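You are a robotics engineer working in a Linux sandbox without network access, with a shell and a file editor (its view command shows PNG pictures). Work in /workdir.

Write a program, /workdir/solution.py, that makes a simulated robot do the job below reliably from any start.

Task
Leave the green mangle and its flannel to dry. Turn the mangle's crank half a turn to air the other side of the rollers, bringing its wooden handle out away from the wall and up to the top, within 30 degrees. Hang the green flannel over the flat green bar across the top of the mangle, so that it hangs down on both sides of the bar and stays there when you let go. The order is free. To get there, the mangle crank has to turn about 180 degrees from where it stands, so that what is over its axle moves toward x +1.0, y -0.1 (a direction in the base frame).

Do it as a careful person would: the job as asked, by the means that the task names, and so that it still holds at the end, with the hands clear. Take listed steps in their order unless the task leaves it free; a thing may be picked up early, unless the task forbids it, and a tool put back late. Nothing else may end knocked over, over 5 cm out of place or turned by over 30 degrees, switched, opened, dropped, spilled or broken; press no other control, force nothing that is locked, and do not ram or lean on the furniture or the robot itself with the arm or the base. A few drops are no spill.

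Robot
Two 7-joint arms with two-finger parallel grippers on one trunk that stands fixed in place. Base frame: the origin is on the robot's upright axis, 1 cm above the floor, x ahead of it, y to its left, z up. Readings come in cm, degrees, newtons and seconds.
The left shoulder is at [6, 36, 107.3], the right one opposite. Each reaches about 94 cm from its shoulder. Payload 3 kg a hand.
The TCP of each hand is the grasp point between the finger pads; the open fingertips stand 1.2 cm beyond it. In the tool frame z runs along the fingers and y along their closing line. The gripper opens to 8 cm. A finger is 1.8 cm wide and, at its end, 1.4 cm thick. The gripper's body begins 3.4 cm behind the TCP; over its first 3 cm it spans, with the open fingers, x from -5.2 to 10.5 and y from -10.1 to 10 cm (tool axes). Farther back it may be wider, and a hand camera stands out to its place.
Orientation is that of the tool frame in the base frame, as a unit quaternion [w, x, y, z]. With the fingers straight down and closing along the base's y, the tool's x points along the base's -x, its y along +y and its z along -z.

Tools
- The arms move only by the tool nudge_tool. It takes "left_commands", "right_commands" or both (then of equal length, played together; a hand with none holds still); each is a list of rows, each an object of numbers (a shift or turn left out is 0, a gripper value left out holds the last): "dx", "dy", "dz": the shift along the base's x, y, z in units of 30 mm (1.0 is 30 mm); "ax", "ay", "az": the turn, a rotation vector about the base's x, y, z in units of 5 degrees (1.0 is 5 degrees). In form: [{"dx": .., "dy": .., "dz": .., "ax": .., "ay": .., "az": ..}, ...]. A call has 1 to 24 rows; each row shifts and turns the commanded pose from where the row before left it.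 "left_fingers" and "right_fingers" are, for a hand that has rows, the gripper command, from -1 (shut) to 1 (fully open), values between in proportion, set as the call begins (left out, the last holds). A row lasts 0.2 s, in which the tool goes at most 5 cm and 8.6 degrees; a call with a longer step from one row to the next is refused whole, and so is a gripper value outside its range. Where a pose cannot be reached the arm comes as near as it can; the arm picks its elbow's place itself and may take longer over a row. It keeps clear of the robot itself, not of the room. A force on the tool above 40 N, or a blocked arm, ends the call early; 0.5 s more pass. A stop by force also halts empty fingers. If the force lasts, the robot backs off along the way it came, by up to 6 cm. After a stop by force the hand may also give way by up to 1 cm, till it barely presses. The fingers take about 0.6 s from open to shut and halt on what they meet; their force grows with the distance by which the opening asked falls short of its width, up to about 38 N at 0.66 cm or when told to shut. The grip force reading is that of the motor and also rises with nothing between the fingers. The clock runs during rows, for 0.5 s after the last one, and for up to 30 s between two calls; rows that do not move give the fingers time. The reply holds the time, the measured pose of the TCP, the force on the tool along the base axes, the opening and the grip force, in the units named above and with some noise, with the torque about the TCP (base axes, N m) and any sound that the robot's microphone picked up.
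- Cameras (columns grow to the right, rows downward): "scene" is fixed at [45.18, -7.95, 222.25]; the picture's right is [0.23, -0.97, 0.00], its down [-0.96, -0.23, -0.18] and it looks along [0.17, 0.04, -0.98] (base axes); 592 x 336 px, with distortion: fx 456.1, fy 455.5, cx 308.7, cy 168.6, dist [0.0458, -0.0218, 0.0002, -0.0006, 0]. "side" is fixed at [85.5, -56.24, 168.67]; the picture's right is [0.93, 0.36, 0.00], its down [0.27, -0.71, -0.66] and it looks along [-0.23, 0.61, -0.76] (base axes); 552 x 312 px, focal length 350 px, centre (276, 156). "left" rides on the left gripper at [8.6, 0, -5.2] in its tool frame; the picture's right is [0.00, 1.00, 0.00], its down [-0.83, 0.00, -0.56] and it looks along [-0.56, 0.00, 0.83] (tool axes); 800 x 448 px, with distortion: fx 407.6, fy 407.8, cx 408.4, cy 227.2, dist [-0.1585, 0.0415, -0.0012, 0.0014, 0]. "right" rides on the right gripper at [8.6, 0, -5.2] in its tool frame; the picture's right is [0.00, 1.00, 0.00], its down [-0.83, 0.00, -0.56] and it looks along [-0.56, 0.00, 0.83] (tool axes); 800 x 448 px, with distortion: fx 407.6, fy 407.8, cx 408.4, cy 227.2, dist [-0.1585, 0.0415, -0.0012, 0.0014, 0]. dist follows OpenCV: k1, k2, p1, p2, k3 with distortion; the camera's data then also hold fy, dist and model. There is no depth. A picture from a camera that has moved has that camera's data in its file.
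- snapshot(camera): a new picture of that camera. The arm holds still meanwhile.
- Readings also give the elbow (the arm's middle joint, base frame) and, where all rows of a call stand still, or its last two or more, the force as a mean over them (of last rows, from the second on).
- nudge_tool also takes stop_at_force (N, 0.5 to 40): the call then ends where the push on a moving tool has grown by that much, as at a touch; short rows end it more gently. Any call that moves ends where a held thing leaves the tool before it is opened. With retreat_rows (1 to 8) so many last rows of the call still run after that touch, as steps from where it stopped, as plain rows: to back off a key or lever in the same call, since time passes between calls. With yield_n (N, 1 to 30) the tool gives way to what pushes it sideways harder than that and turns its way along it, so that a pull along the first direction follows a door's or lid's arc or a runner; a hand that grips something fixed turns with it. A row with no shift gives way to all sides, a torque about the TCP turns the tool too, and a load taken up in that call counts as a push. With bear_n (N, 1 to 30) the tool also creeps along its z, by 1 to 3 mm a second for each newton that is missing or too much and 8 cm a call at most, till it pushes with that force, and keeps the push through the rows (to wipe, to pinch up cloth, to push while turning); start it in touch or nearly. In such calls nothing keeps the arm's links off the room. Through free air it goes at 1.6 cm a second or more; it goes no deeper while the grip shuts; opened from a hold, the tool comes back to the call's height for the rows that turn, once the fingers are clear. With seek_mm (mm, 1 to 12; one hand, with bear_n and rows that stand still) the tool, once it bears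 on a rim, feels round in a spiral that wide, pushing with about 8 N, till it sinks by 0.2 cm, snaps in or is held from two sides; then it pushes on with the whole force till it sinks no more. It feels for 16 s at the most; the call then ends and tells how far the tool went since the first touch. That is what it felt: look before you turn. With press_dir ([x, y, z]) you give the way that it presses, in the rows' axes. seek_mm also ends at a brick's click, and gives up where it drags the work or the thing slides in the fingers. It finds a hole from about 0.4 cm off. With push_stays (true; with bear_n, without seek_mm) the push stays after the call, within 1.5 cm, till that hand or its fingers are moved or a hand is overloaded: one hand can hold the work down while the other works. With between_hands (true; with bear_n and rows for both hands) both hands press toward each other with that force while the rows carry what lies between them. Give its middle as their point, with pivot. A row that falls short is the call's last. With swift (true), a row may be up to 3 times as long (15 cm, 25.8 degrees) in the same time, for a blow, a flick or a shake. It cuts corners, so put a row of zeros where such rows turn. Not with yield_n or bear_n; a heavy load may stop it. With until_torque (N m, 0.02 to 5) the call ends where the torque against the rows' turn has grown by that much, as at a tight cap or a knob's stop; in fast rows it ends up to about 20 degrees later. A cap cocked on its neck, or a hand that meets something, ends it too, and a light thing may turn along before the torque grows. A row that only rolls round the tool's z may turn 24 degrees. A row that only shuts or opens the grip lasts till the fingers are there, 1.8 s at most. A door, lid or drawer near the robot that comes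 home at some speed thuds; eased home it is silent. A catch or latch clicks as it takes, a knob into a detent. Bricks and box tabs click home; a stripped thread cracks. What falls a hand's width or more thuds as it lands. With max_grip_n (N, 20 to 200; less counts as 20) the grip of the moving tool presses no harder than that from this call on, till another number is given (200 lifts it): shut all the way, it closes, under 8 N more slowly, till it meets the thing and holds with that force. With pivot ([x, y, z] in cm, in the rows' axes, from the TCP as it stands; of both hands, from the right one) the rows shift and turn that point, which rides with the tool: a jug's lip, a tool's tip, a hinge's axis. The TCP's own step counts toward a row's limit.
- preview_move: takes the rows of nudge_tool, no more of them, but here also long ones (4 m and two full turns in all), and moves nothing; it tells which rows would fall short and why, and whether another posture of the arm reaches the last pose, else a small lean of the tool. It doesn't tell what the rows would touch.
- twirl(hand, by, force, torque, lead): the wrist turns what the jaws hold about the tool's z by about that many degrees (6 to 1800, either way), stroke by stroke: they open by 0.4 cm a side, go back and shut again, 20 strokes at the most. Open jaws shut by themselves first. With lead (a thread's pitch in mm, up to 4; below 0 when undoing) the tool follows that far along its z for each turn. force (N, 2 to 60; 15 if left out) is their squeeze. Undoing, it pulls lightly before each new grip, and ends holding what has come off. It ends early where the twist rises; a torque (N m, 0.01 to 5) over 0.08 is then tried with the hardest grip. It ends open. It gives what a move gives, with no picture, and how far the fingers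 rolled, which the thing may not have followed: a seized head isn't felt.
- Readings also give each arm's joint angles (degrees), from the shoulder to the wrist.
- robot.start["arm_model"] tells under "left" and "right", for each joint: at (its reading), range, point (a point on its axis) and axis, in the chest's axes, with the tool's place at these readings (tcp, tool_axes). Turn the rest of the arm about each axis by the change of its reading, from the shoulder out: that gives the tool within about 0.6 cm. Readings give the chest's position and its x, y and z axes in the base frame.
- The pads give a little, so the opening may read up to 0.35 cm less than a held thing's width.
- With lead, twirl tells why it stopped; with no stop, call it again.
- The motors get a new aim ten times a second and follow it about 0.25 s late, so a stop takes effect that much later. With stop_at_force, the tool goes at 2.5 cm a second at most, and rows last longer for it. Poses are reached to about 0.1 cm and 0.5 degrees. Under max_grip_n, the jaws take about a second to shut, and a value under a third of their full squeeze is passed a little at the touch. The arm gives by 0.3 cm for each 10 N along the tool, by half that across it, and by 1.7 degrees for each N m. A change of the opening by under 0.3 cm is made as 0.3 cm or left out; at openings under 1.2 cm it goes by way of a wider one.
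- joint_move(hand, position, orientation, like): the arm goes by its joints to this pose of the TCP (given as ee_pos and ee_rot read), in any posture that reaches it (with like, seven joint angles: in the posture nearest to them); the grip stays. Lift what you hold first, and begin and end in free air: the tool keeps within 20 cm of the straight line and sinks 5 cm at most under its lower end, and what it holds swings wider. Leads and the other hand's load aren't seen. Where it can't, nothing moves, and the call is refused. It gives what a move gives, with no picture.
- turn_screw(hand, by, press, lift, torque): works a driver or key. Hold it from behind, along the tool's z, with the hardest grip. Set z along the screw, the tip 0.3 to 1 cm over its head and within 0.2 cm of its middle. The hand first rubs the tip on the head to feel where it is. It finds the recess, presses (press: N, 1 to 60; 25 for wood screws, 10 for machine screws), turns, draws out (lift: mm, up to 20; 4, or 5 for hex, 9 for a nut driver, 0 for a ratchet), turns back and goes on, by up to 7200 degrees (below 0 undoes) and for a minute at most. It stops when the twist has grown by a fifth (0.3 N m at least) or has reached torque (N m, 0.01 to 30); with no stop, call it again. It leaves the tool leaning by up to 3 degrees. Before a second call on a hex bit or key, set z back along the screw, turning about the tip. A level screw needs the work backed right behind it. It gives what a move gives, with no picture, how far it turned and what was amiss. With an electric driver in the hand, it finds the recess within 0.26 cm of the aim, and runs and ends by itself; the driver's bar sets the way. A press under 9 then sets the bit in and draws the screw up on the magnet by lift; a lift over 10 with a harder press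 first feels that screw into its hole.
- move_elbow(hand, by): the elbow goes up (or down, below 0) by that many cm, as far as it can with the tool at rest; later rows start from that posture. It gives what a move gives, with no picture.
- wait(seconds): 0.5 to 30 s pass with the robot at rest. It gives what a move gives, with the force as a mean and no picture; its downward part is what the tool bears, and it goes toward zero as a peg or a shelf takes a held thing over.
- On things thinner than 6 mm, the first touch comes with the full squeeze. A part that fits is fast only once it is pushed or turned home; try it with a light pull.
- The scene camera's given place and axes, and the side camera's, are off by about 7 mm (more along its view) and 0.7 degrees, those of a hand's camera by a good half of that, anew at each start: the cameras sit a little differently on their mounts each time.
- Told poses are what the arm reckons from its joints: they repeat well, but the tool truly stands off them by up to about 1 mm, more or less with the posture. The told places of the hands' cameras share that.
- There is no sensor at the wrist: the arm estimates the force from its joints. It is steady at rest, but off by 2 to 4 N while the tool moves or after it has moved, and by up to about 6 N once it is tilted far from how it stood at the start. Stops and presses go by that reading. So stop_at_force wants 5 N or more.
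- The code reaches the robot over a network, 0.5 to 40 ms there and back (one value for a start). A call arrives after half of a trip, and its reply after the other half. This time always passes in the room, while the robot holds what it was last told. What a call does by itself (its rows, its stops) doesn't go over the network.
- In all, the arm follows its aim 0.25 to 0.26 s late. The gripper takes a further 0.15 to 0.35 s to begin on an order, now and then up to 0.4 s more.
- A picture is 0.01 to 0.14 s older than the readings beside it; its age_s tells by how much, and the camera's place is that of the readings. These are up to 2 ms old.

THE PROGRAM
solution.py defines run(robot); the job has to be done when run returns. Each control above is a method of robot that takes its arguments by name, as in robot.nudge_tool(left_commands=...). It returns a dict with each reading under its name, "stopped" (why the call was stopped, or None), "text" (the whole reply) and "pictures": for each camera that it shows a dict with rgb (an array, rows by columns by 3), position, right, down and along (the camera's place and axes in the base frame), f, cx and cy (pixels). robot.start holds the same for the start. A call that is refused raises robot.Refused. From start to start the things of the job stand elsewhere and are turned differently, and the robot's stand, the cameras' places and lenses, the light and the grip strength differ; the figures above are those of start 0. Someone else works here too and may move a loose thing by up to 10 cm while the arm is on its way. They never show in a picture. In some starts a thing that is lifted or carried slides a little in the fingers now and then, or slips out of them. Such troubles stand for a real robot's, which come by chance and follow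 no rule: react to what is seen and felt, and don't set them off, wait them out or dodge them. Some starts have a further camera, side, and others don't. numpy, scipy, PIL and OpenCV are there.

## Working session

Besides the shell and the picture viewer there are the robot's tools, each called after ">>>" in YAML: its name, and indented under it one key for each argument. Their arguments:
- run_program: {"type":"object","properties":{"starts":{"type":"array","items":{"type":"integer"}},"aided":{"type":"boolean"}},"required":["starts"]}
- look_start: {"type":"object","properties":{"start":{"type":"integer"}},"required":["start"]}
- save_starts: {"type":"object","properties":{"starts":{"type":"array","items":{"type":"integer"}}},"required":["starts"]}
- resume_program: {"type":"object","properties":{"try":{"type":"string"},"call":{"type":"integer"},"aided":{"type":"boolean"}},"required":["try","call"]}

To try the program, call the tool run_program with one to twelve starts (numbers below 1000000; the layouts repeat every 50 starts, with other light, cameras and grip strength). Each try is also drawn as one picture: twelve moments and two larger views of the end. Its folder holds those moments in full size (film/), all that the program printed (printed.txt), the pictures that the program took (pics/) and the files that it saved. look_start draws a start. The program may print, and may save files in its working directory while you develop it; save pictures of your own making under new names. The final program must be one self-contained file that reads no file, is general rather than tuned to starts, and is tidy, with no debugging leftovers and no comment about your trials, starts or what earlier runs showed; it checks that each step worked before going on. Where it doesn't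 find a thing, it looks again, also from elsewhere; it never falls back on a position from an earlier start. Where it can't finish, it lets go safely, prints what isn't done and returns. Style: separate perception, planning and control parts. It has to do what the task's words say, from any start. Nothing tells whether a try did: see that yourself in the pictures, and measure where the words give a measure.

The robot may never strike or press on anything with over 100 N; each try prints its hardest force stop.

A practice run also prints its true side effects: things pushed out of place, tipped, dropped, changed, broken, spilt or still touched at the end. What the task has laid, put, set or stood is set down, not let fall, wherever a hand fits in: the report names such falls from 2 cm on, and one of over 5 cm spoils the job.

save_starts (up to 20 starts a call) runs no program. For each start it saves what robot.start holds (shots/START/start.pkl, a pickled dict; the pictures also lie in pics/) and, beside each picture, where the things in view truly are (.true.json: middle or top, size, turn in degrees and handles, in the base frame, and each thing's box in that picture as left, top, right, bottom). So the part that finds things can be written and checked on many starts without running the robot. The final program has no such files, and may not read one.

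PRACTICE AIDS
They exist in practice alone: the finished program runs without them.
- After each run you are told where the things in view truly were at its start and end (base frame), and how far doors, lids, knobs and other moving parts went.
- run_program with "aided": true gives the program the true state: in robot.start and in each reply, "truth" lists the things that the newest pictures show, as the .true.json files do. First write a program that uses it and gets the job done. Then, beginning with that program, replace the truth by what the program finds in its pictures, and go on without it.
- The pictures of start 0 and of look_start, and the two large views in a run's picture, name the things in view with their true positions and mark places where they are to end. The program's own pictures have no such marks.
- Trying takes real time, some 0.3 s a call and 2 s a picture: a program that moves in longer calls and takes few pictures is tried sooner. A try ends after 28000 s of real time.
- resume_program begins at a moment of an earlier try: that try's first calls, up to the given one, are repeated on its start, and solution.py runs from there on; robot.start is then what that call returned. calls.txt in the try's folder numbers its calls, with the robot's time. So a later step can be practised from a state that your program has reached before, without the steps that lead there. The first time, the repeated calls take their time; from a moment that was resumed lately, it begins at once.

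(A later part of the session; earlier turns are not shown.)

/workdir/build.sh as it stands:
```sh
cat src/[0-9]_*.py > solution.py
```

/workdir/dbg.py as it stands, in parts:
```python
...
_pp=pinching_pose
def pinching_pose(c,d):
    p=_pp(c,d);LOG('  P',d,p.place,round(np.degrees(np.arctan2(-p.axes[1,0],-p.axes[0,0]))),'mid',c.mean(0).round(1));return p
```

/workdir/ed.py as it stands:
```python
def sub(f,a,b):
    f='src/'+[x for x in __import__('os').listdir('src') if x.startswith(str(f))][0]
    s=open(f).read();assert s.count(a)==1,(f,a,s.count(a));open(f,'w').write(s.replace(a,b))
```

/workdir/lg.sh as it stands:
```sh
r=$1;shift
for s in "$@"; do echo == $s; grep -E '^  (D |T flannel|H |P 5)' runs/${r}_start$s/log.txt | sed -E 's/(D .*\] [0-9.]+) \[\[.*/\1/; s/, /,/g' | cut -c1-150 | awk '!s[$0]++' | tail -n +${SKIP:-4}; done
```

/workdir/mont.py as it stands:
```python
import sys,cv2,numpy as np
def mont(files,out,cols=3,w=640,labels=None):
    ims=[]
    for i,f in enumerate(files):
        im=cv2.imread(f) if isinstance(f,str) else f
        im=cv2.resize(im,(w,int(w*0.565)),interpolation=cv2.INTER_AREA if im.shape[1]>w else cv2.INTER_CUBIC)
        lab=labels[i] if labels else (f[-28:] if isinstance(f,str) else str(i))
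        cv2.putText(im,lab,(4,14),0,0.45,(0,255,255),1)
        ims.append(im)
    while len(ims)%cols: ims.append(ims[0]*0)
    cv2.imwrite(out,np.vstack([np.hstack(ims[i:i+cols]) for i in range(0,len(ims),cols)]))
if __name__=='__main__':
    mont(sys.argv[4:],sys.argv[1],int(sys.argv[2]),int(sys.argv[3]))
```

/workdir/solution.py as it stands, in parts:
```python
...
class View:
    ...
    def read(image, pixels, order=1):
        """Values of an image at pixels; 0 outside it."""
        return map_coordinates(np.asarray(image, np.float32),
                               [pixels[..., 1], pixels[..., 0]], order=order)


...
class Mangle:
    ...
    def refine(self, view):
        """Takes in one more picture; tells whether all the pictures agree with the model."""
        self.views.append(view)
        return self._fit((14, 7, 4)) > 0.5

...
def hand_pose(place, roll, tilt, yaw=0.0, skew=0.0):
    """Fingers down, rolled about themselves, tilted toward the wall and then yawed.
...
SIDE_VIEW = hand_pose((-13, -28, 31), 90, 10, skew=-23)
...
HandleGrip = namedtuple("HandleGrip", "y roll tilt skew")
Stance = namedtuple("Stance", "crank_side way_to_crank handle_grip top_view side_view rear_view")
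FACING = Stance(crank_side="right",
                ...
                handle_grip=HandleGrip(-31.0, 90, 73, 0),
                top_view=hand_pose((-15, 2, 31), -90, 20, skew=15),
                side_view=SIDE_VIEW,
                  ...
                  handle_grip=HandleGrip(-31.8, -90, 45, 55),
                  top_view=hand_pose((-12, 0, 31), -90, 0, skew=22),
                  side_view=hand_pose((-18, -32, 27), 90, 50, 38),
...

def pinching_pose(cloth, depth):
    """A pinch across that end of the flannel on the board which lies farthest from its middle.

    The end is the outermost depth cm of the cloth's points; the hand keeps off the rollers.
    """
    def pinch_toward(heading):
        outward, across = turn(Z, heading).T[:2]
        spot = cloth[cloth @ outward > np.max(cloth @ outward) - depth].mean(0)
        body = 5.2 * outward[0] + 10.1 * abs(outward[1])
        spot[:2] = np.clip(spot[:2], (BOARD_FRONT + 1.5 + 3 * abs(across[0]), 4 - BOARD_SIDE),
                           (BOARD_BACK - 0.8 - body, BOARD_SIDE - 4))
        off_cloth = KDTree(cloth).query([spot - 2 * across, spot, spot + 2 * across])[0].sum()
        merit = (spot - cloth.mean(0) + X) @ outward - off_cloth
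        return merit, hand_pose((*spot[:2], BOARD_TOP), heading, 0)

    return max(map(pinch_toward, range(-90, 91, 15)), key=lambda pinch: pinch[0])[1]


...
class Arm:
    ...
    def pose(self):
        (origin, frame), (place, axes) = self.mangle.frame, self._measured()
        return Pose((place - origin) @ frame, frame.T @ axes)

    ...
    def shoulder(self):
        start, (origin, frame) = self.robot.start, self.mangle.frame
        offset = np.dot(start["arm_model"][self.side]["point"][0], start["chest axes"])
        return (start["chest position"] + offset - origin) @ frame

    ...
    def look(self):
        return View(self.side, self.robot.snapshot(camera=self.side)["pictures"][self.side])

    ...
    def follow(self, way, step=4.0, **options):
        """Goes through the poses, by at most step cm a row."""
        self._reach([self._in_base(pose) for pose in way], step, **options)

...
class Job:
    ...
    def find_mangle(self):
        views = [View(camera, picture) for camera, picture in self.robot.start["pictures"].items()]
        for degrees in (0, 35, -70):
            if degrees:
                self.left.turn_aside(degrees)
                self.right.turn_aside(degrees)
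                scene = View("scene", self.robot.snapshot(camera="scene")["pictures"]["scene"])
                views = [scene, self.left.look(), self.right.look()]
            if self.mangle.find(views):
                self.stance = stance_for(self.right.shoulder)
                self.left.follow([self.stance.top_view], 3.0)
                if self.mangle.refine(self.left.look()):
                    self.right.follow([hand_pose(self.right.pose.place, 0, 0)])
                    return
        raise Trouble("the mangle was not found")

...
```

>>> run_program:
  starts: [402,452,552,102,29,16]
  aided: true

```text
start 402: the program ran to its end; ended at 54 s after 31 calls; force stops 0; side effects: none; picture: runs/027_start402/film.png
truly, at the start (base frame, cm): mangle crank middle [35.5, 63.7, 87.5], turned to 0.0 degrees (shut 0.0, open 360.0); green flannel middle [23.9, 53.0, 91.0], its own corners [[23.9, 41.1, 87.3], [36.5, 55.8, 91.5], [25.2, 65.7, 91.5], [12.0, 50.1, 88.7]], 100% lying open; mangle top roller middle [33.7, 65.1, 94.8], turned to 0.0 degrees (shut 0.0, open 360.0); toilet roll middle [61.0, 69.9, 149.3], turned -33.0 degrees
truly, at the end (base frame, cm): mangle crank middle [35.5, 63.7, 89.2], turned to 178.2 degrees (shut 0.0, open 360.0); green flannel middle [23.9, 53.0, 91.0], its own corners [[23.9, 41.1, 87.3], [36.5, 55.8, 91.5], [25.2, 65.7, 91.5], [12.0, 50.1, 88.7]], 100% lying open; mangle top roller middle [33.7, 65.1, 94.8], turned to 178.2 degrees (shut 0.0, open 360.0); toilet roll middle [61.0, 69.9, 149.3], turned -33.0 degrees
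truly, parts that move: mangle crank turns from 0 (shut) to 360 (open) degrees: 0 at the start, 0 to 178.2 on the way, 178.2 at the end; mangle top roller turns from 0 (shut) to 360 (open) degrees: 0 at the start, 0 to 178.2 on the way, 178.2 at the end; spin dryer lid turns from 0 (shut) to 100 (open) degrees: -0 at the start, -0 to -0 on the way, -0 at the end; spin dryer switch turns from 0 (shut) to 20 (open) degrees: -0 at the start, -0 to -0 on the way, -0 at the end
The crank's handle is at the top.
The flannel is not hung over the bar: the right hand fell short of its aim.

start 452: the program ran to its end; ended at 90 s after 53 calls; force stops 0; side effects: none; picture: runs/027_start452/film.png
truly, at the start (base frame, cm): mangle crank middle [35.5, 63.7, 87.4], turned to 0.0 degrees (shut 0.0, open 360.0); green flannel middle [23.9, 52.9, 90.9], its own corners [[23.9, 41.1, 87.2], [36.5, 55.8, 91.4], [25.2, 65.7, 91.4], [12.0, 50.1, 88.6]], 100% lying open; mangle top roller middle [33.7, 65.1, 94.7], turned to 0.0 degrees (shut 0.0, open 360.0)
truly, at the end (base frame, cm): mangle crank middle [35.5, 63.7, 89.1], turned to 179.7 degrees (shut 0.0, open 360.0); green flannel middle [33.2, 65.4, 102.6], its own corners [[33.0, 59.4, 96.4], [33.9, 69.8, 99.3], [35.1, 72.8, 98.6], [25.5, 64.3, 97.8]], 48% lying open; mangle top roller middle [33.7, 65.1, 94.7], turned to 179.7 degrees (shut 0.0, open 360.0)
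truly, parts that move: mangle crank turns from 0 (shut) to 360 (open) degrees: 0 at the start, -0.1 to 179.7 on the way, 179.7 at the end; mangle top roller turns from 0 (shut) to 360 (open) degrees: 0 at the start, -0.1 to 179.7 on the way, 179.7 at the end; spin dryer lid turns from 0 (shut) to 100 (open) degrees: -0 at the start, -0 to -0 on the way, -0 at the end; spin dryer switch turns from 0 (shut) to 20 (open) degrees: -0 at the start, -0 to -0 on the way, -0 at the end; mini lotion bottle flip top turns from 0 (shut) to 150 (open) degrees: -0 at the start, -0 to -0 on the way, -0 at the end; mini lotion bottle flip top turns from 0 (shut) to 150 (open) degrees: -0 at the start, -0 to -0 on the way, -0 at the end; mini lotion bottle flip top turns from 0 (shut) to 150 (open) degrees: -0 at the start, -0 to -0 on the way, -0 at the end
The crank's handle is at the top.
The flannel is hung over the bar.

start 552: the program ran to its end; ended at 87 s after 48 calls; force stops 0; side effects: none; picture: runs/027_start552/film.png
truly, at the start (base frame, cm): mangle crank middle [35.5, 63.7, 87.2], turned to 0.0 degrees (shut 0.0, open 360.0); green flannel middle [23.9, 53.0, 90.7], its own corners [[23.9, 41.1, 87.0], [36.5, 55.8, 91.2], [25.2, 65.7, 91.2], [12.0, 50.1, 88.5]], 100% lying open; mangle top roller middle [33.7, 65.1, 94.5], turned to 0.0 degrees (shut 0.0, open 360.0)
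truly, at the end (base frame, cm): mangle crank middle [35.5, 63.7, 87.2], turned to 0.0 degrees (shut 0.0, open 360.0); green flannel middle [33.7, 65.3, 101.6], its own corners [[37.6, 57.3, 96.4], [38.0, 65.4, 98.8], [31.7, 73.2, 98.3], [25.7, 66.1, 96.2]], 49% lying open; mangle top roller middle [33.7, 65.1, 94.5], turned to 0.0 degrees (shut 0.0, open 360.0)
truly, parts that move: mangle crank turns from 0 (shut) to 360 (open) degrees: 0 at the start, 0 to 0 on the way, 0 at the end; mangle top roller turns from 0 (shut) to 360 (open) degrees: 0 at the start, 0 to 0 on the way, 0 at the end; mini lotion bottle flip top turns from 0 (shut) to 150 (open) degrees: -0 at the start, -0 to -0 on the way, -0 at the end; mini lotion bottle flip top turns from 0 (shut) to 150 (open) degrees: -0 at the start, -0 to -0 on the way, -0 at the end; mini lotion bottle flip top turns from 0 (shut) to 150 (open) degrees: -0 at the start, -0 to -0 on the way, -0 at the end
The crank's handle is not at the top: stopped in row 1 (left hand): the arm was blocked; the commanded pose is now the measured one.
Looking again: the fingertips met nothing
Looking again: the fingertips met nothing
The flannel is hung over the bar.

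start 102: the program ran to its end; ended at 91 s after 53 calls; force stops 0; side effects: none; picture: runs/027_start102/film.png
truly, at the start (base frame, cm): mangle crank middle [35.5, 63.7, 87.5], turned to 0.0 degrees (shut 0.0, open 360.0); green flannel middle [23.9, 53.0, 91.0], its own corners [[23.9, 41.1, 87.3], [36.5, 55.8, 91.4], [25.2, 65.7, 91.4], [12.0, 50.1, 88.7]], 100% lying open; toilet roll middle [61.0, 69.9, 149.2], turned -33.0 degrees; kitchen roll middle [49.3, 80.9, 155.8], turned -42.0 degrees; mangle top roller middle [33.7, 65.1, 94.7], turned to 0.0 degrees (shut 0.0, open 360.0); washing-up liquid middle [75.8, 63.2, 155.6], turned -32.0 degrees
truly, at the end (base frame, cm): mangle crank middle [35.5, 63.7, 89.2], turned to 176.3 degrees (shut 0.0, open 360.0); green flannel middle [33.7, 65.8, 102.7], its own corners [[32.9, 59.2, 97.5], [35.2, 67.4, 99.2], [35.7, 71.8, 97.1], [25.1, 65.3, 99.4]], 50% lying open; mangle top roller middle [33.7, 65.1, 94.7], turned to 176.3 degrees (shut 0.0, open 360.0)
truly, parts that move: mangle crank turns from 0 (shut) to 360 (open) degrees: 0 at the start, 0 to 176.3 on the way, 176.3 at the end; mangle top roller turns from 0 (shut) to 360 (open) degrees: 0 at the start, 0 to 176.3 on the way, 176.3 at the end; spin dryer lid turns from 0 (shut) to 100 (open) degrees: -0 at the start, -0 to -0 on the way, -0 at the end; spin dryer switch turns from 0 (shut) to 20 (open) degrees: -0 at the start, -0 to -0 on the way, -0 at the end; mini lotion bottle flip top turns from 0 (shut) to 150 (open) degrees: -0 at the start, -0 to -0 on the way, -0 at the end; mini lotion bottle flip top turns from 0 (shut) to 150 (open) degrees: -0 at the start, -0 to -0 on the way, -0 at the end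; mini lotion bottle flip top turns from 0 (shut) to 150 (open) degrees: -0 at the start, -0 to -0 on the way, -0 at the end
The crank's handle is at the top.
The flannel is hung over the bar.

start 29: the program ran to its end; ended at 89 s after 50 calls; force stops 0; side effects: none; picture: runs/027_start29/film.png
truly, at the start (base frame, cm): mangle crank middle [80.8, 4.2, 88.8], turned to 0.0 degrees (shut 0.0, open 360.0); green flannel middle [65.5, 8.5, 92.4], its own corners [[55.5, 2.3, 88.6], [74.6, -0.8, 92.8], [77.1, 14.0, 92.8], [56.9, 17.1, 90.1]], 100% lying open; cotton pads pack middle [79.2, 52.5, 124.4], turned -96.0 degrees
truly, at the end (base frame, cm): mangle crank middle [80.8, 4.2, 90.6], turned to 181.1 degrees (shut 0.0, open 360.0); green flannel middle [81.3, 7.0, 103.1], its own corners [[86.0, -1.8, 100.1], [76.3, 0.3, 97.8], [77.5, 15.0, 98.4], [87.0, 13.1, 99.6]], 52% lying open; mangle top roller middle [81.1, 6.5, 96.1], turned to 181.1 degrees (shut 0.0, open 360.0); cotton pads pack middle [79.2, 52.5, 124.4], turned -96.0 degrees
truly, parts that move: mangle crank turns from 0 (shut) to 360 (open) degrees: 0 at the start, 0 to 181.1 on the way, 181.1 at the end; mangle top roller turns from 0 (shut) to 360 (open) degrees: 0 at the start, 0 to 181.1 on the way, 181.1 at the end; spin dryer lid turns from 0 (shut) to 100 (open) degrees: -0 at the start, -0 to -0 on the way, -0 at the end; spin dryer switch turns from 0 (shut) to 20 (open) degrees: -0 at the start, -0 to -0 on the way, -0 at the end
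The crank's handle is at the top.
The flannel is hung over the bar.

start 16: the program ran to its end; ended at 90 s after 50 calls; force stops 0; side effects: none; picture: runs/027_start16/film.png
truly, at the start (base frame, cm): mangle crank middle [70.2, 22.2, 88.7], turned to 0.0 degrees (shut 0.0, open 360.0); green flannel middle [54.3, 23.0, 92.2], its own corners [[45.9, 14.7, 88.5], [65.2, 15.9, 92.7], [64.4, 30.9, 92.7], [44.0, 29.4, 89.9]], 100% lying open; mangle top roller middle [70.0, 24.4, 96.0], turned to 0.0 degrees (shut 0.0, open 360.0); kitchen roll middle [92.1, 24.4, 157.1], turned -88.0 degrees; toilet roll middle [92.5, 8.3, 150.5], turned -78.0 degrees
truly, at the end (base frame, cm): mangle crank middle [70.2, 22.2, 90.4], turned to 178.9 degrees (shut 0.0, open 360.0); green flannel middle [70.0, 25.2, 102.9], its own corners [[76.4, 17.7, 99.9], [66.6, 17.5, 97.6], [64.7, 32.1, 98.2], [74.2, 32.4, 99.4]], 53% lying open; mangle top roller middle [70.0, 24.4, 96.0], turned to 178.9 degrees (shut 0.0, open 360.0)
truly, parts that move: mangle crank turns from 0 (shut) to 360 (open) degrees: 0 at the start, 0 to 178.9 on the way, 178.9 at the end; mangle top roller turns from 0 (shut) to 360 (open) degrees: 0 at the start, 0 to 178.9 on the way, 178.9 at the end; spin dryer lid turns from 0 (shut) to 100 (open) degrees: -0 at the start, -0 to -0 on the way, -0 at the end; spin dryer switch turns from 0 (shut) to 20 (open) degrees: -0 at the start, -0 to -0 on the way, -0 at the end
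The crank's handle is at the top.
The flannel is hung over the bar.
```

```bash
cd /workdir && f(){ sed -E 's/ F \[[^]]*\]//; s/out of reach, approached as far as the arm can//' | cut -c1-300; }; for r in 402 452 102; do echo $r; grep "^N" runs/027_start$r/log.txt | head -3 | f;  grep "^N right" runs/027_start$r/log.txt | sed -n 2p | f; done; echo 552;  grep -E "^N|^  P" runs/027_start552/log.txt | head -24 | f; for r in 29 16; do grep "T flannel" runs/027_start$r/log.txt | tail -1; done
```

```text
402
N left t 4.2 p [-12.03  -0.    30.99] w 7.99 q [-5, -49, -15, 140, -29, 100, -54] 
N right t 6.4 p [-37.1  -46.81  35.22] w 7.99 q [39, 8, 8, 83, -1, 89, -6] 
N left t 11.6 p [-12.11 -39.93  23.98] w 7.99 q [-107, -84, 76, 88, 22, 112, -60] 
N right t 54.5 p [-36.16 -47.03  35.26] w 7.99 q [39, 8, 8, 85, -2, 86, -8] ['right hand : row 1 (row 1: the arm would meet the other arm; short by 0.8 cm and 4.0 degrees)']
452
N left t 4.0 p [-12.06  -0.01  30.98] w 8.0 q [-1, -50, -18, 140, -31, 102, -53] 
N right t 6.2 p [-43.04 -43.08  44.88] w 8.0 q [44, 1, 6, 79, 0, 100, -2] 
N left t 9.3 p [-12.06 -40.04  24.01] w 8.0 q [14, 22, 7, 87, -38, 120, -6] 
N right t 52.5 p [-18.1  -32.03  27.13] w 8.0 q [33, 27, 28, 89, 31, 28, -148] 
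102
N left t 4.5 p [-12.06   0.01  30.93] w 8.0 q [-15, -48, -10, 142, -26, 97, -60] 
N right t 6.9 p [-38.95 -50.35  38.89] w 8.0 q [36, 5, 7, 82, 0, 93, -9] 
N left t 9.6 p [-12.09 -40.05  24.01] w 8.0 q [2, 23, 24, 86, -41, 124, -2] 
N right t 54.0 p [-18.05 -31.96  27.11] w 8.0 q [28, 27, 35, 91, 27, 27, -146] 
552
N left t 4.3 p [-11.92   0.    30.99] w 8.01 q [11, -54, -26, 141, -36, 106, -46] 
N right t 6.6 p [-36.77 -47.41  34.73] w 8.01 q [39, 8, 8, 86, -1, 86, -5] 
N left t 9.4 p [-12.32  -0.    30.82] w 8.01 q [53, -79, -38, 136, -49, 134, -18] ['the left forearm leant on something, up to 39 N', 'stopped in row 1 (left hand): the arm was blocked; the commanded pose is now the measured one']
N right t 13.4 p [-17.92 -31.92  27.05] w 8.01 q [23, 31, 41, 89, 18, 25, -141] 
  P 5 [-15.5   -5.33   2.8 ] -75 mid [-14.4   0.8   3.8]
  P 8 [-9.6   0.48  2.8 ] 0 mid [-14.4   0.8   3.8]
  P 14 [-12.04   0.29   2.8 ] -15 mid [-14.4   0.8   3.8]
N left t 16.4 p [-12.33   0.1   30.77] w 5.0 q [53, -79, -38, 136, -49, 134, -18] 
N left t 18.9 p [-15.53  -5.32   8.77] w 5.0 q [25, -84, -64, 170, -63, 89, -8] 
N left t 21.6 p [-15.62  -5.33   5.02] w 5.0 q [15, -63, -62, 174, -60, 66, -15] ["left hand : row 5 (row 5: the arm would meet the robot's body; short by 0.7 cm and 0.0 degrees)"]
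N left t 24.7 p [-11.99  -0.02  30.86] w 5.0 q [26, -60, -33, 139, -41, 114, -37] 
  P 5 [-15.5   -5.35   2.8 ] -75 mid [-14.4   0.8   3.8]
  P 8 [-9.6  0.5  2.8] 0 mid [-14.4   0.8   3.8]
  P 14 [-12.04   0.29   2.8 ] -15 mid [-14.4   0.8   3.8]
N left t 26.9 p [-11.99  -0.01  30.87] w 5.0 q [26, -60, -33, 139, -41, 114, -37] 
N left t 29.4 p [-15.5   -5.41   8.67] w 5.0 q [15, -68, -56, 172, -53, 73, -16] 
N left t 31.6 p [-15.47  -5.36   5.02] w 5.0 q [15, -64, -63, 174, -60, 66, -15] ["left hand : row 5 (row 5: the arm would meet the robot's body; short by 0.8 cm and 0.0 degrees)"]
N left t 34.7 p [-12.07  -0.02  30.88] w 5.0 q [26, -60, -33, 139, -41, 114, -37] 
  P 5 [-15.5   -5.49   2.8 ] -75 mid [-14.4   0.7   3.8]
  P 8 [-9.6   0.42  2.8 ] 0 mid [-14.4   0.7   3.8]
  P 14 [-12.04   0.95   2.8 ] 15 mid [-14.4   0.7   3.8]
N left t 36.8 p [-12.06  -0.04  30.86] w 5.0 q [26, -60, -33, 139, -42, 114, -37] 
N left t 39.4 p [-15.61  -5.5    8.62] w 5.0 q [15, -68, -56, 172, -53, 73, -16] 
N left t 41.9 p [-15.55  -5.51   5.03] w 5.0 q [16, -64, -63, 173, -60, 67, -14] ["left hand : row 5 (row 5: the arm would meet the robot's body; short by 0.8 cm and 0.0 degrees)", "stopped in row 6 (left hand): the force on the tool changed by as much as was asked; the commanded pose now lies on th
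  T flannel [ 0.1  0.5 13.4] [[5.9, -7.7, 10.4], [-4.0, -6.7, 8.1], [-4.6, 8.0, 8.7], [5.1, 7.3, 9.9]] top 16.9
  T flannel [ 0.1  0.8 13.3] [[5.7, -7.3, 10.3], [-4.1, -6.5, 8.0], [-4.5, 8.2, 8.6], [5.0, 7.5, 9.8]] top 16.9
```

View /workdir/runs/027_start552/film.png

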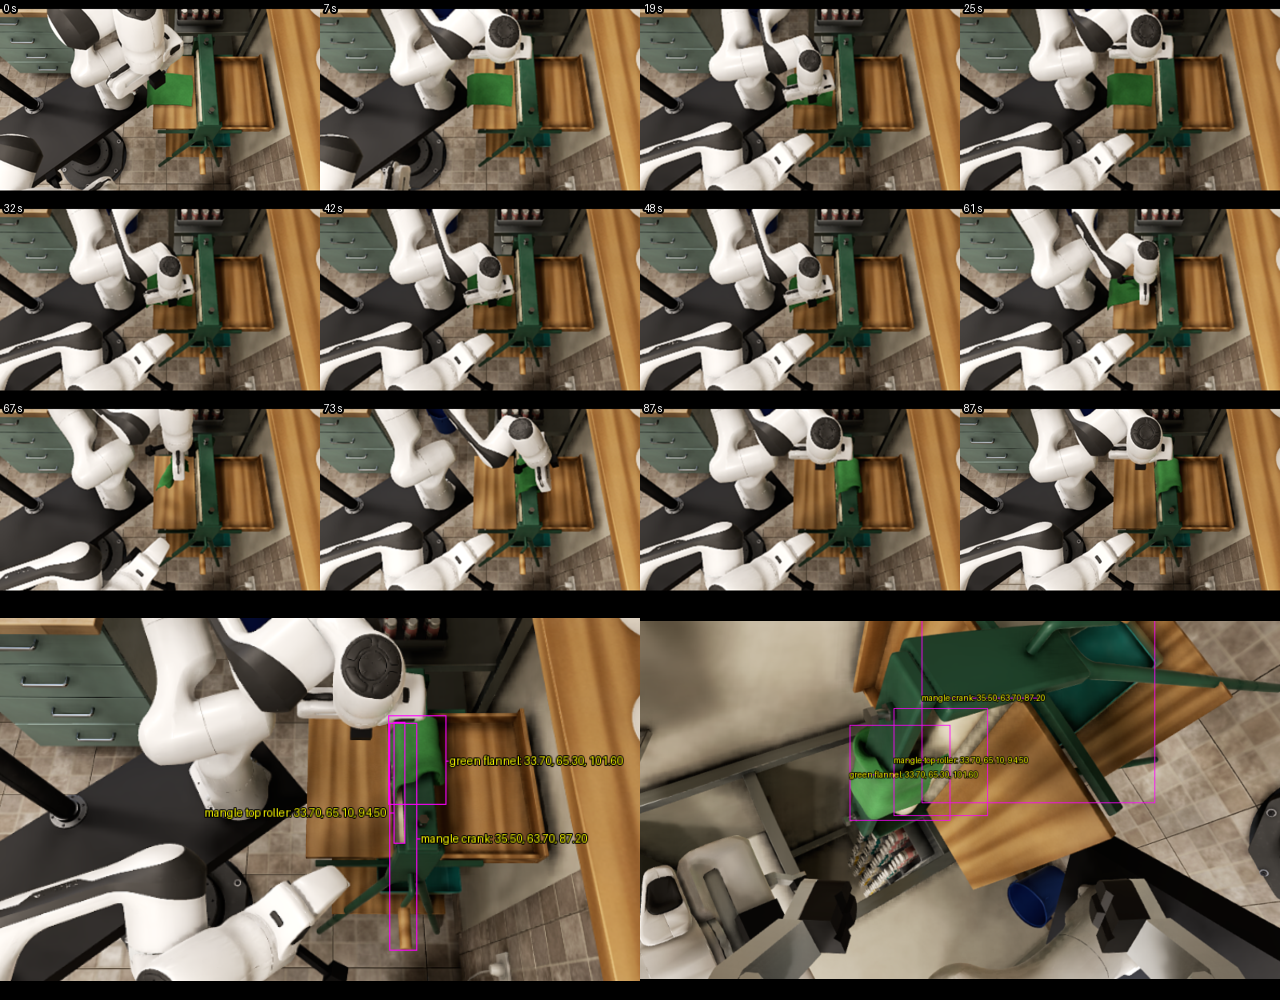

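```bash
cd /workdir && python - <<'E'
from ed import *
sub(4,'''Stance = namedtuple("Stance", "crank_side way_to_crank handle_grip top_view side_view rear_view")''','''Stance = namedtuple("Stance", "crank_side way_to_crank handle_grip right_standby "
                              "top_view side_view rear_view")''')
sub(4,'''                top_view=hand_pose((-15''','''                right_standby=SIDE_VIEW,
                top_view=hand_pose((-15''')
sub(4,'''                  top_view=hand_pose((-12''','''                  right_standby=hand_pose((-55, -52, 38), 30, 0),
                  top_view=hand_pose((-12''')
sub(6,'''                self.left.follow([self.stance.top_view], 3.0)
                if self.mangle.refine(self.left.look()):
                    self.right.follow([hand_pose(self.right.pose.place, 0, 0)])
''','''                self.left.follow([self.stance.top_view], 3.0)
                if self.mangle.refine(self.left.look()):
                    self.right.follow([self.stance.right_standby])
''')
sub(4,'def pinching_pose(cloth, depth):','def pinching_pose(cloth, depth, shoulder):')
sub(4,'''    The end is the outermost depth cm of the cloth's points; the hand keeps off the rollers.''','''    The end is the outermost depth cm of the cloth's points.  The hand's body keeps off the rollers
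    and off its own shoulder.''')
sub(4,'''        merit = (spot - cloth.mean(0) + X) @ outward - off_cloth
''','''        cramp = max(29 - np.linalg.norm((spot - shoulder)[:2]), 0)
        merit = (spot - cloth.mean(0) + X) @ outward - off_cloth - 2 * cramp
''')
sub(6,'pinching_pose(cloth, depth)','pinching_pose(cloth, depth, arm.shoulder)')
s=open('dbg.py').read().replace('def pinching_pose(c,d):','def pinching_pose(c,d,sh):').replace('_pp(c,d)','_pp(c,d,sh)');open('dbg.py','w').write(s)
E
sh build.sh; cat dbg.py >> solution.py; python -c "import solution"
```

```text
(no output)
```

>>> run_program:
  starts: [402,552,352,202]
  aided: true

```text
start 402: the program ran to its end; ended at 88 s after 53 calls; force stops 0; side effects: none; picture: runs/028_start402/film.png
truly, at the start (base frame, cm): mangle crank middle [35.5, 63.7, 87.5], turned to 0.0 degrees (shut 0.0, open 360.0); green flannel middle [23.9, 53.0, 91.0], its own corners [[23.9, 41.1, 87.3], [36.5, 55.8, 91.5], [25.2, 65.7, 91.5], [12.0, 50.1, 88.7]], 100% lying open; mangle top roller middle [33.7, 65.1, 94.8], turned to 0.0 degrees (shut 0.0, open 360.0); toilet roll middle [61.0, 69.9, 149.3], turned -33.0 degrees
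truly, at the end (base frame, cm): mangle crank middle [35.5, 63.7, 89.2], turned to 179.7 degrees (shut 0.0, open 360.0); green flannel middle [33.8, 65.1, 101.8], its own corners [[36.1, 56.8, 97.0], [43.6, 64.2, 98.5], [31.6, 72.5, 96.8], [24.2, 65.1, 98.5]], 57% lying open; mangle top roller middle [33.7, 65.1, 94.8], turned to 179.7 degrees (shut 0.0, open 360.0)
truly, parts that move: mangle crank turns from 0 (shut) to 360 (open) degrees: 0 at the start, 0 to 179.7 on the way, 179.7 at the end; mangle top roller turns from 0 (shut) to 360 (open) degrees: 0 at the start, 0 to 179.7 on the way, 179.7 at the end; spin dryer lid turns from 0 (shut) to 100 (open) degrees: -0 at the start, -0 to -0 on the way, -0 at the end; spin dryer switch turns from 0 (shut) to 20 (open) degrees: -0 at the start, -0 to -0 on the way, -0 at the end; mini lotion bottle flip top turns from 0 (shut) to 150 (open) degrees: -0 at the start, -0 to -0 on the way, -0 at the end; mini lotion bottle flip top turns from 0 (shut) to 150 (open) degrees: -0 at the start, -0 to -0 on the way, -0 at the end; mini lotion bottle flip top turns from 0 (shut) to 150 (open) degrees: -0 at the start, -0 to -0 on the way, -0 at the end
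The crank's handle is at the top.
The flannel is hung over the bar.

start 552: the program ran to its end; ended at 93 s after 53 calls; force stops 0; side effects: none; picture: runs/028_start552/film.png
truly, at the start (base frame, cm): mangle crank middle [35.5, 63.7, 87.2], turned to 0.0 degrees (shut 0.0, open 360.0); green flannel middle [23.9, 53.0, 90.7], its own corners [[23.9, 41.1, 87.0], [36.5, 55.8, 91.2], [25.2, 65.7, 91.2], [12.0, 50.1, 88.5]], 100% lying open; mangle top roller middle [33.7, 65.1, 94.5], turned to 0.0 degrees (shut 0.0, open 360.0)
truly, at the end (base frame, cm): mangle crank middle [35.5, 63.7, 89.0], turned to 179.1 degrees (shut 0.0, open 360.0); green flannel middle [32.9, 65.7, 102.1], its own corners [[34.7, 58.5, 96.4], [41.4, 65.9, 98.0], [35.6, 68.5, 98.7], [23.3, 66.0, 99.1]], 49% lying open; mangle top roller middle [33.7, 65.1, 94.5], turned to 179.1 degrees (shut 0.0, open 360.0)
truly, parts that move: mangle crank turns from 0 (shut) to 360 (open) degrees: 0 at the start, -0.1 to 179.1 on the way, 179.1 at the end; mangle top roller turns from 0 (shut) to 360 (open) degrees: 0 at the start, -0.1 to 179.1 on the way, 179.1 at the end; spin dryer lid turns from 0 (shut) to 100 (open) degrees: -0 at the start, -0 to -0 on the way, -0 at the end; spin dryer switch turns from 0 (shut) to 20 (open) degrees: -0 at the start, -0 to -0 on the way, -0 at the end; mini lotion bottle flip top turns from 0 (shut) to 150 (open) degrees: -0 at the start, -0 to -0 on the way, -0 at the end; mini lotion bottle flip top turns from 0 (shut) to 150 (open) degrees: -0 at the start, -0 to -0 on the way, -0 at the end; mini lotion bottle flip top turns from 0 (shut) to 150 (open) degrees: -0 at the start, -0 to -0 on the way, -0 at the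 end
The crank's handle is at the top.
The flannel is hung over the bar.

start 352: the program ran to its end; ended at 117 s after 68 calls; force stops 0; side effects: none; picture: runs/028_start352/film.png
truly, at the start (base frame, cm): mangle crank middle [35.5, 63.7, 87.3], turned to 0.0 degrees (shut 0.0, open 360.0); green flannel middle [23.9, 52.9, 90.9], its own corners [[23.9, 41.1, 87.1], [36.5, 55.8, 91.3], [25.2, 65.7, 91.3], [12.0, 50.1, 88.6]], 100% lying open; mangle top roller middle [33.7, 65.1, 94.6], turned to 0.0 degrees (shut 0.0, open 360.0)
truly, at the end (base frame, cm): mangle crank middle [35.5, 63.7, 89.1], turned to 177.8 degrees (shut 0.0, open 360.0); green flannel middle [33.3, 65.5, 102.3], its own corners [[34.7, 55.3, 99.0], [34.8, 68.1, 99.2], [33.5, 72.3, 96.5], [24.4, 65.8, 98.9]], 48% lying open; mangle top roller middle [33.7, 65.1, 94.6], turned to 177.8 degrees (shut 0.0, open 360.0)
truly, parts that move: mangle crank turns from 0 (shut) to 360 (open) degrees: 0 at the start, 0 to 177.8 on the way, 177.8 at the end; mangle top roller turns from 0 (shut) to 360 (open) degrees: 0 at the start, 0 to 177.8 on the way, 177.8 at the end; spin dryer lid turns from 0 (shut) to 100 (open) degrees: -0 at the start, -0 to -0 on the way, -0 at the end; spin dryer switch turns from 0 (shut) to 20 (open) degrees: -0 at the start, -0 to -0 on the way, -0 at the end; mini lotion bottle flip top turns from 0 (shut) to 150 (open) degrees: -0 at the start, -0 to -0 on the way, -0 at the end; mini lotion bottle flip top turns from 0 (shut) to 150 (open) degrees: -0 at the start, -0 to -0 on the way, -0 at the end; mini lotion bottle flip top turns from 0 (shut) to 150 (open) degrees: -0 at the start, -0 to -0 on the way, -0 at the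 end
The crank's handle is at the top.
The flannel is hung over the bar.

start 202: the program ran to its end; ended at 115 s after 66 calls; force stops 0; side effects: none; picture: runs/028_start202/film.png
truly, at the start (base frame, cm): mangle crank middle [35.5, 63.7, 88.1], turned to 0.0 degrees (shut 0.0, open 360.0); green flannel middle [23.9, 52.9, 91.6], its own corners [[23.9, 41.1, 87.9], [36.5, 55.8, 92.1], [25.2, 65.7, 92.1], [12.0, 50.1, 89.4]], 100% lying open; mangle top roller middle [33.7, 65.1, 95.4], turned to 0.0 degrees (shut 0.0, open 360.0)
truly, at the end (base frame, cm): mangle crank middle [35.5, 63.7, 89.9], turned to 180.4 degrees (shut 0.0, open 360.0); green flannel middle [33.7, 65.0, 103.1], its own corners [[36.5, 54.7, 99.9], [35.0, 69.0, 101.0], [33.1, 73.3, 98.1], [25.2, 64.4, 98.8]], 52% lying open; mangle top roller middle [33.7, 65.1, 95.4], turned to 180.4 degrees (shut 0.0, open 360.0)
truly, parts that move: mangle crank turns from 0 (shut) to 360 (open) degrees: 0 at the start, -0.5 to 180.4 on the way, 180.4 at the end; mangle top roller turns from 0 (shut) to 360 (open) degrees: 0 at the start, -0.5 to 180.4 on the way, 180.4 at the end; spin dryer lid turns from 0 (shut) to 100 (open) degrees: -0 at the start, -0 to -0 on the way, -0 at the end; spin dryer switch turns from 0 (shut) to 20 (open) degrees: -0 at the start, -0 to -0 on the way, -0 at the end; mini lotion bottle flip top turns from 0 (shut) to 150 (open) degrees: -0 at the start, -0 to -0 on the way, -0 at the end; mini lotion bottle flip top turns from 0 (shut) to 150 (open) degrees: -0 at the start, -0 to -0 on the way, -0 at the end; mini lotion bottle flip top turns from 0 (shut) to 150 (open) degrees: -0 at the start, -0 to -0 on the way, -0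 at the end
The crank's handle is at the top.
The flannel is hung over the bar.
```

```bash
cd /workdir && f(){ sed -E 's/ F \[[^]]*\]//; s/out of reach, approached as far as the arm can//' | cut -c1-200; }; for r in 402 552 352 202; do grep "^N" runs/028_start$r/log.txt | sed -n 3p | f; grep "\['" runs/028_start$r/log.txt | f; done; SKIP=3 sh lg.sh 028 402 552 352 202 | grep -v "D bar 2"; python mont.py v/m.png 4 400 $(for r in 402 552 352 202; do ls runs/028_start$r/pics/*.png | tail -4; done)
```

```text
N left t 9.4 p [-12.05 -39.93  23.99] w 7.99 q [10, 23, 12, 85, -39, 122, -5] 
N left t 10.5 p [-11.98 -39.94  24.11] w 8.01 q [25, 22, -6, 89, -35, 117, -8] 
N left t 9.8 p [-12.04 -39.93  24.04] w 8.0 q [4, 24, 21, 87, -40, 122, -2] 
N left t 9.3 p [-12.05 -40.01  24.03] w 8.0 q [0, 25, 26, 86, -42, 124, -2] 
== 402
  P 5 [-9.6  -0.38  2.8 ] 0 mid [-14.5  -0.    3.8]
  T flannel [-13.7  -0.6  20.4] [[-20.3,-5.6,11.8],[-7.3,-1.8,21.4],[-7.2,-0.9,21.5],[-15.0,3.8,11.4]] top 28.5
  H reach 19.3 centroid [-1.9 -0.  -7.6] 7.8 [ 5.58  0.   20.  ]
  T flannel [ 0.1 -0.1 13.4] [[-5.0,-7.0,8.6],[5.4,-8.3,10.1],[4.5,6.2,8.4],[-5.9,7.5,10.1]] top 17.0
  D bar 4 [-0.4  0.3 -0.  20.1 15.6 84.5 74.8] 0.026
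== 552
  P 5 [-9.6  -0.35  2.8 ] 0 mid [-14.6  -0.1   3.8]
  T flannel [-13.5   0.5  20.5] [[-14.9,-4.0,12.7],[-9.8,-2.6,20.7],[-5.7,-2.2,23.0],[-15.8,5.1,10.5]] top 27.8
  H reach 16.8 centroid [-1.2 -0.  -7.3] 7.4 [ 5.23  0.   20.  ]
  T flannel [-0.  1. 14.] [[-4.6,-4.9,8.3],[5.4,-5.6,9.9],[3.8,0.6,10.6],[-5.7,8.7,11.0]] top 17.8
  D bar 4 [-0.9  0.6 -3.  20.  12.9 84.1 70. ] 0.087
== 352
  P 5 [-9.6  -0.29  2.8 ] 0 mid [-14.7   0.    3.8]
  T flannel [-13.8  -0.8  20.7] [[-17.2,-7.7,12.7],[-7.9,-2.1,20.9],[-7.3,-0.5,21.3],[-14.7,3.4,11.3]] top 28.2
  H reach 19.2 centroid [-1.9 -0.  -7.8] 8.0 [ 5.66  0.   20.  ]
  T flannel [ 0.6  0.4 14.1] [[-8.4,-6.8,13.5],[2.2,1.5,10.7],[5.6,5.3,7.5],[-5.3,6.8,11.3]] top 18.1
  D bar 4 [ 1.6  0.6  0.1 20.5 13.7 54.7 63.6] 0.133
  T flannel [ 0.1  0.6 14.1] [[-7.1,-6.9,10.8],[3.0,1.0,11.0],[5.5,4.6,8.3],[-5.2,7.7,10.7]] top 18.2
  D bar 4 [-0.2  1.2  0.2 18.4 13.1 72.4 64.8] 0.052
== 202
  P 5 [-9.6  -0.36  2.8 ] 0 mid [-14.5  -0.    3.8]
  T flannel [-13.8  -0.6  20.6] [[-17.5,-7.8,12.5],[-7.9,-1.9,20.9],[-7.3,-0.8,21.3],[-15.2,4.4,11.5]] top 28.2
  H reach 19.3 centroid [-1.8 -0.  -7.2] 7.5 [ 5.44  0.   20.  ]
  T flannel [ 1.   0.2 13.8] [[-4.8,-8.5,11.4],[1.8,1.1,10.9],[5.3,5.9,7.5],[-5.0,6.4,11.0]] top 17.7
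  D bar 4 [ 1.9  0.3  1.4 21.7 14.5 90.4 65.7] 0.097
  T flannel [-0.1 -0.1 14.1] [[-6.4,-8.6,10.9],[3.9,1.4,12.0],[6.1,5.5,9.1],[-5.8,6.2,9.8]] top 17.9
  D bar 4 [ 0.1  0.4  0.8 19.3 13.7 72.1 66.5] 0.069
```

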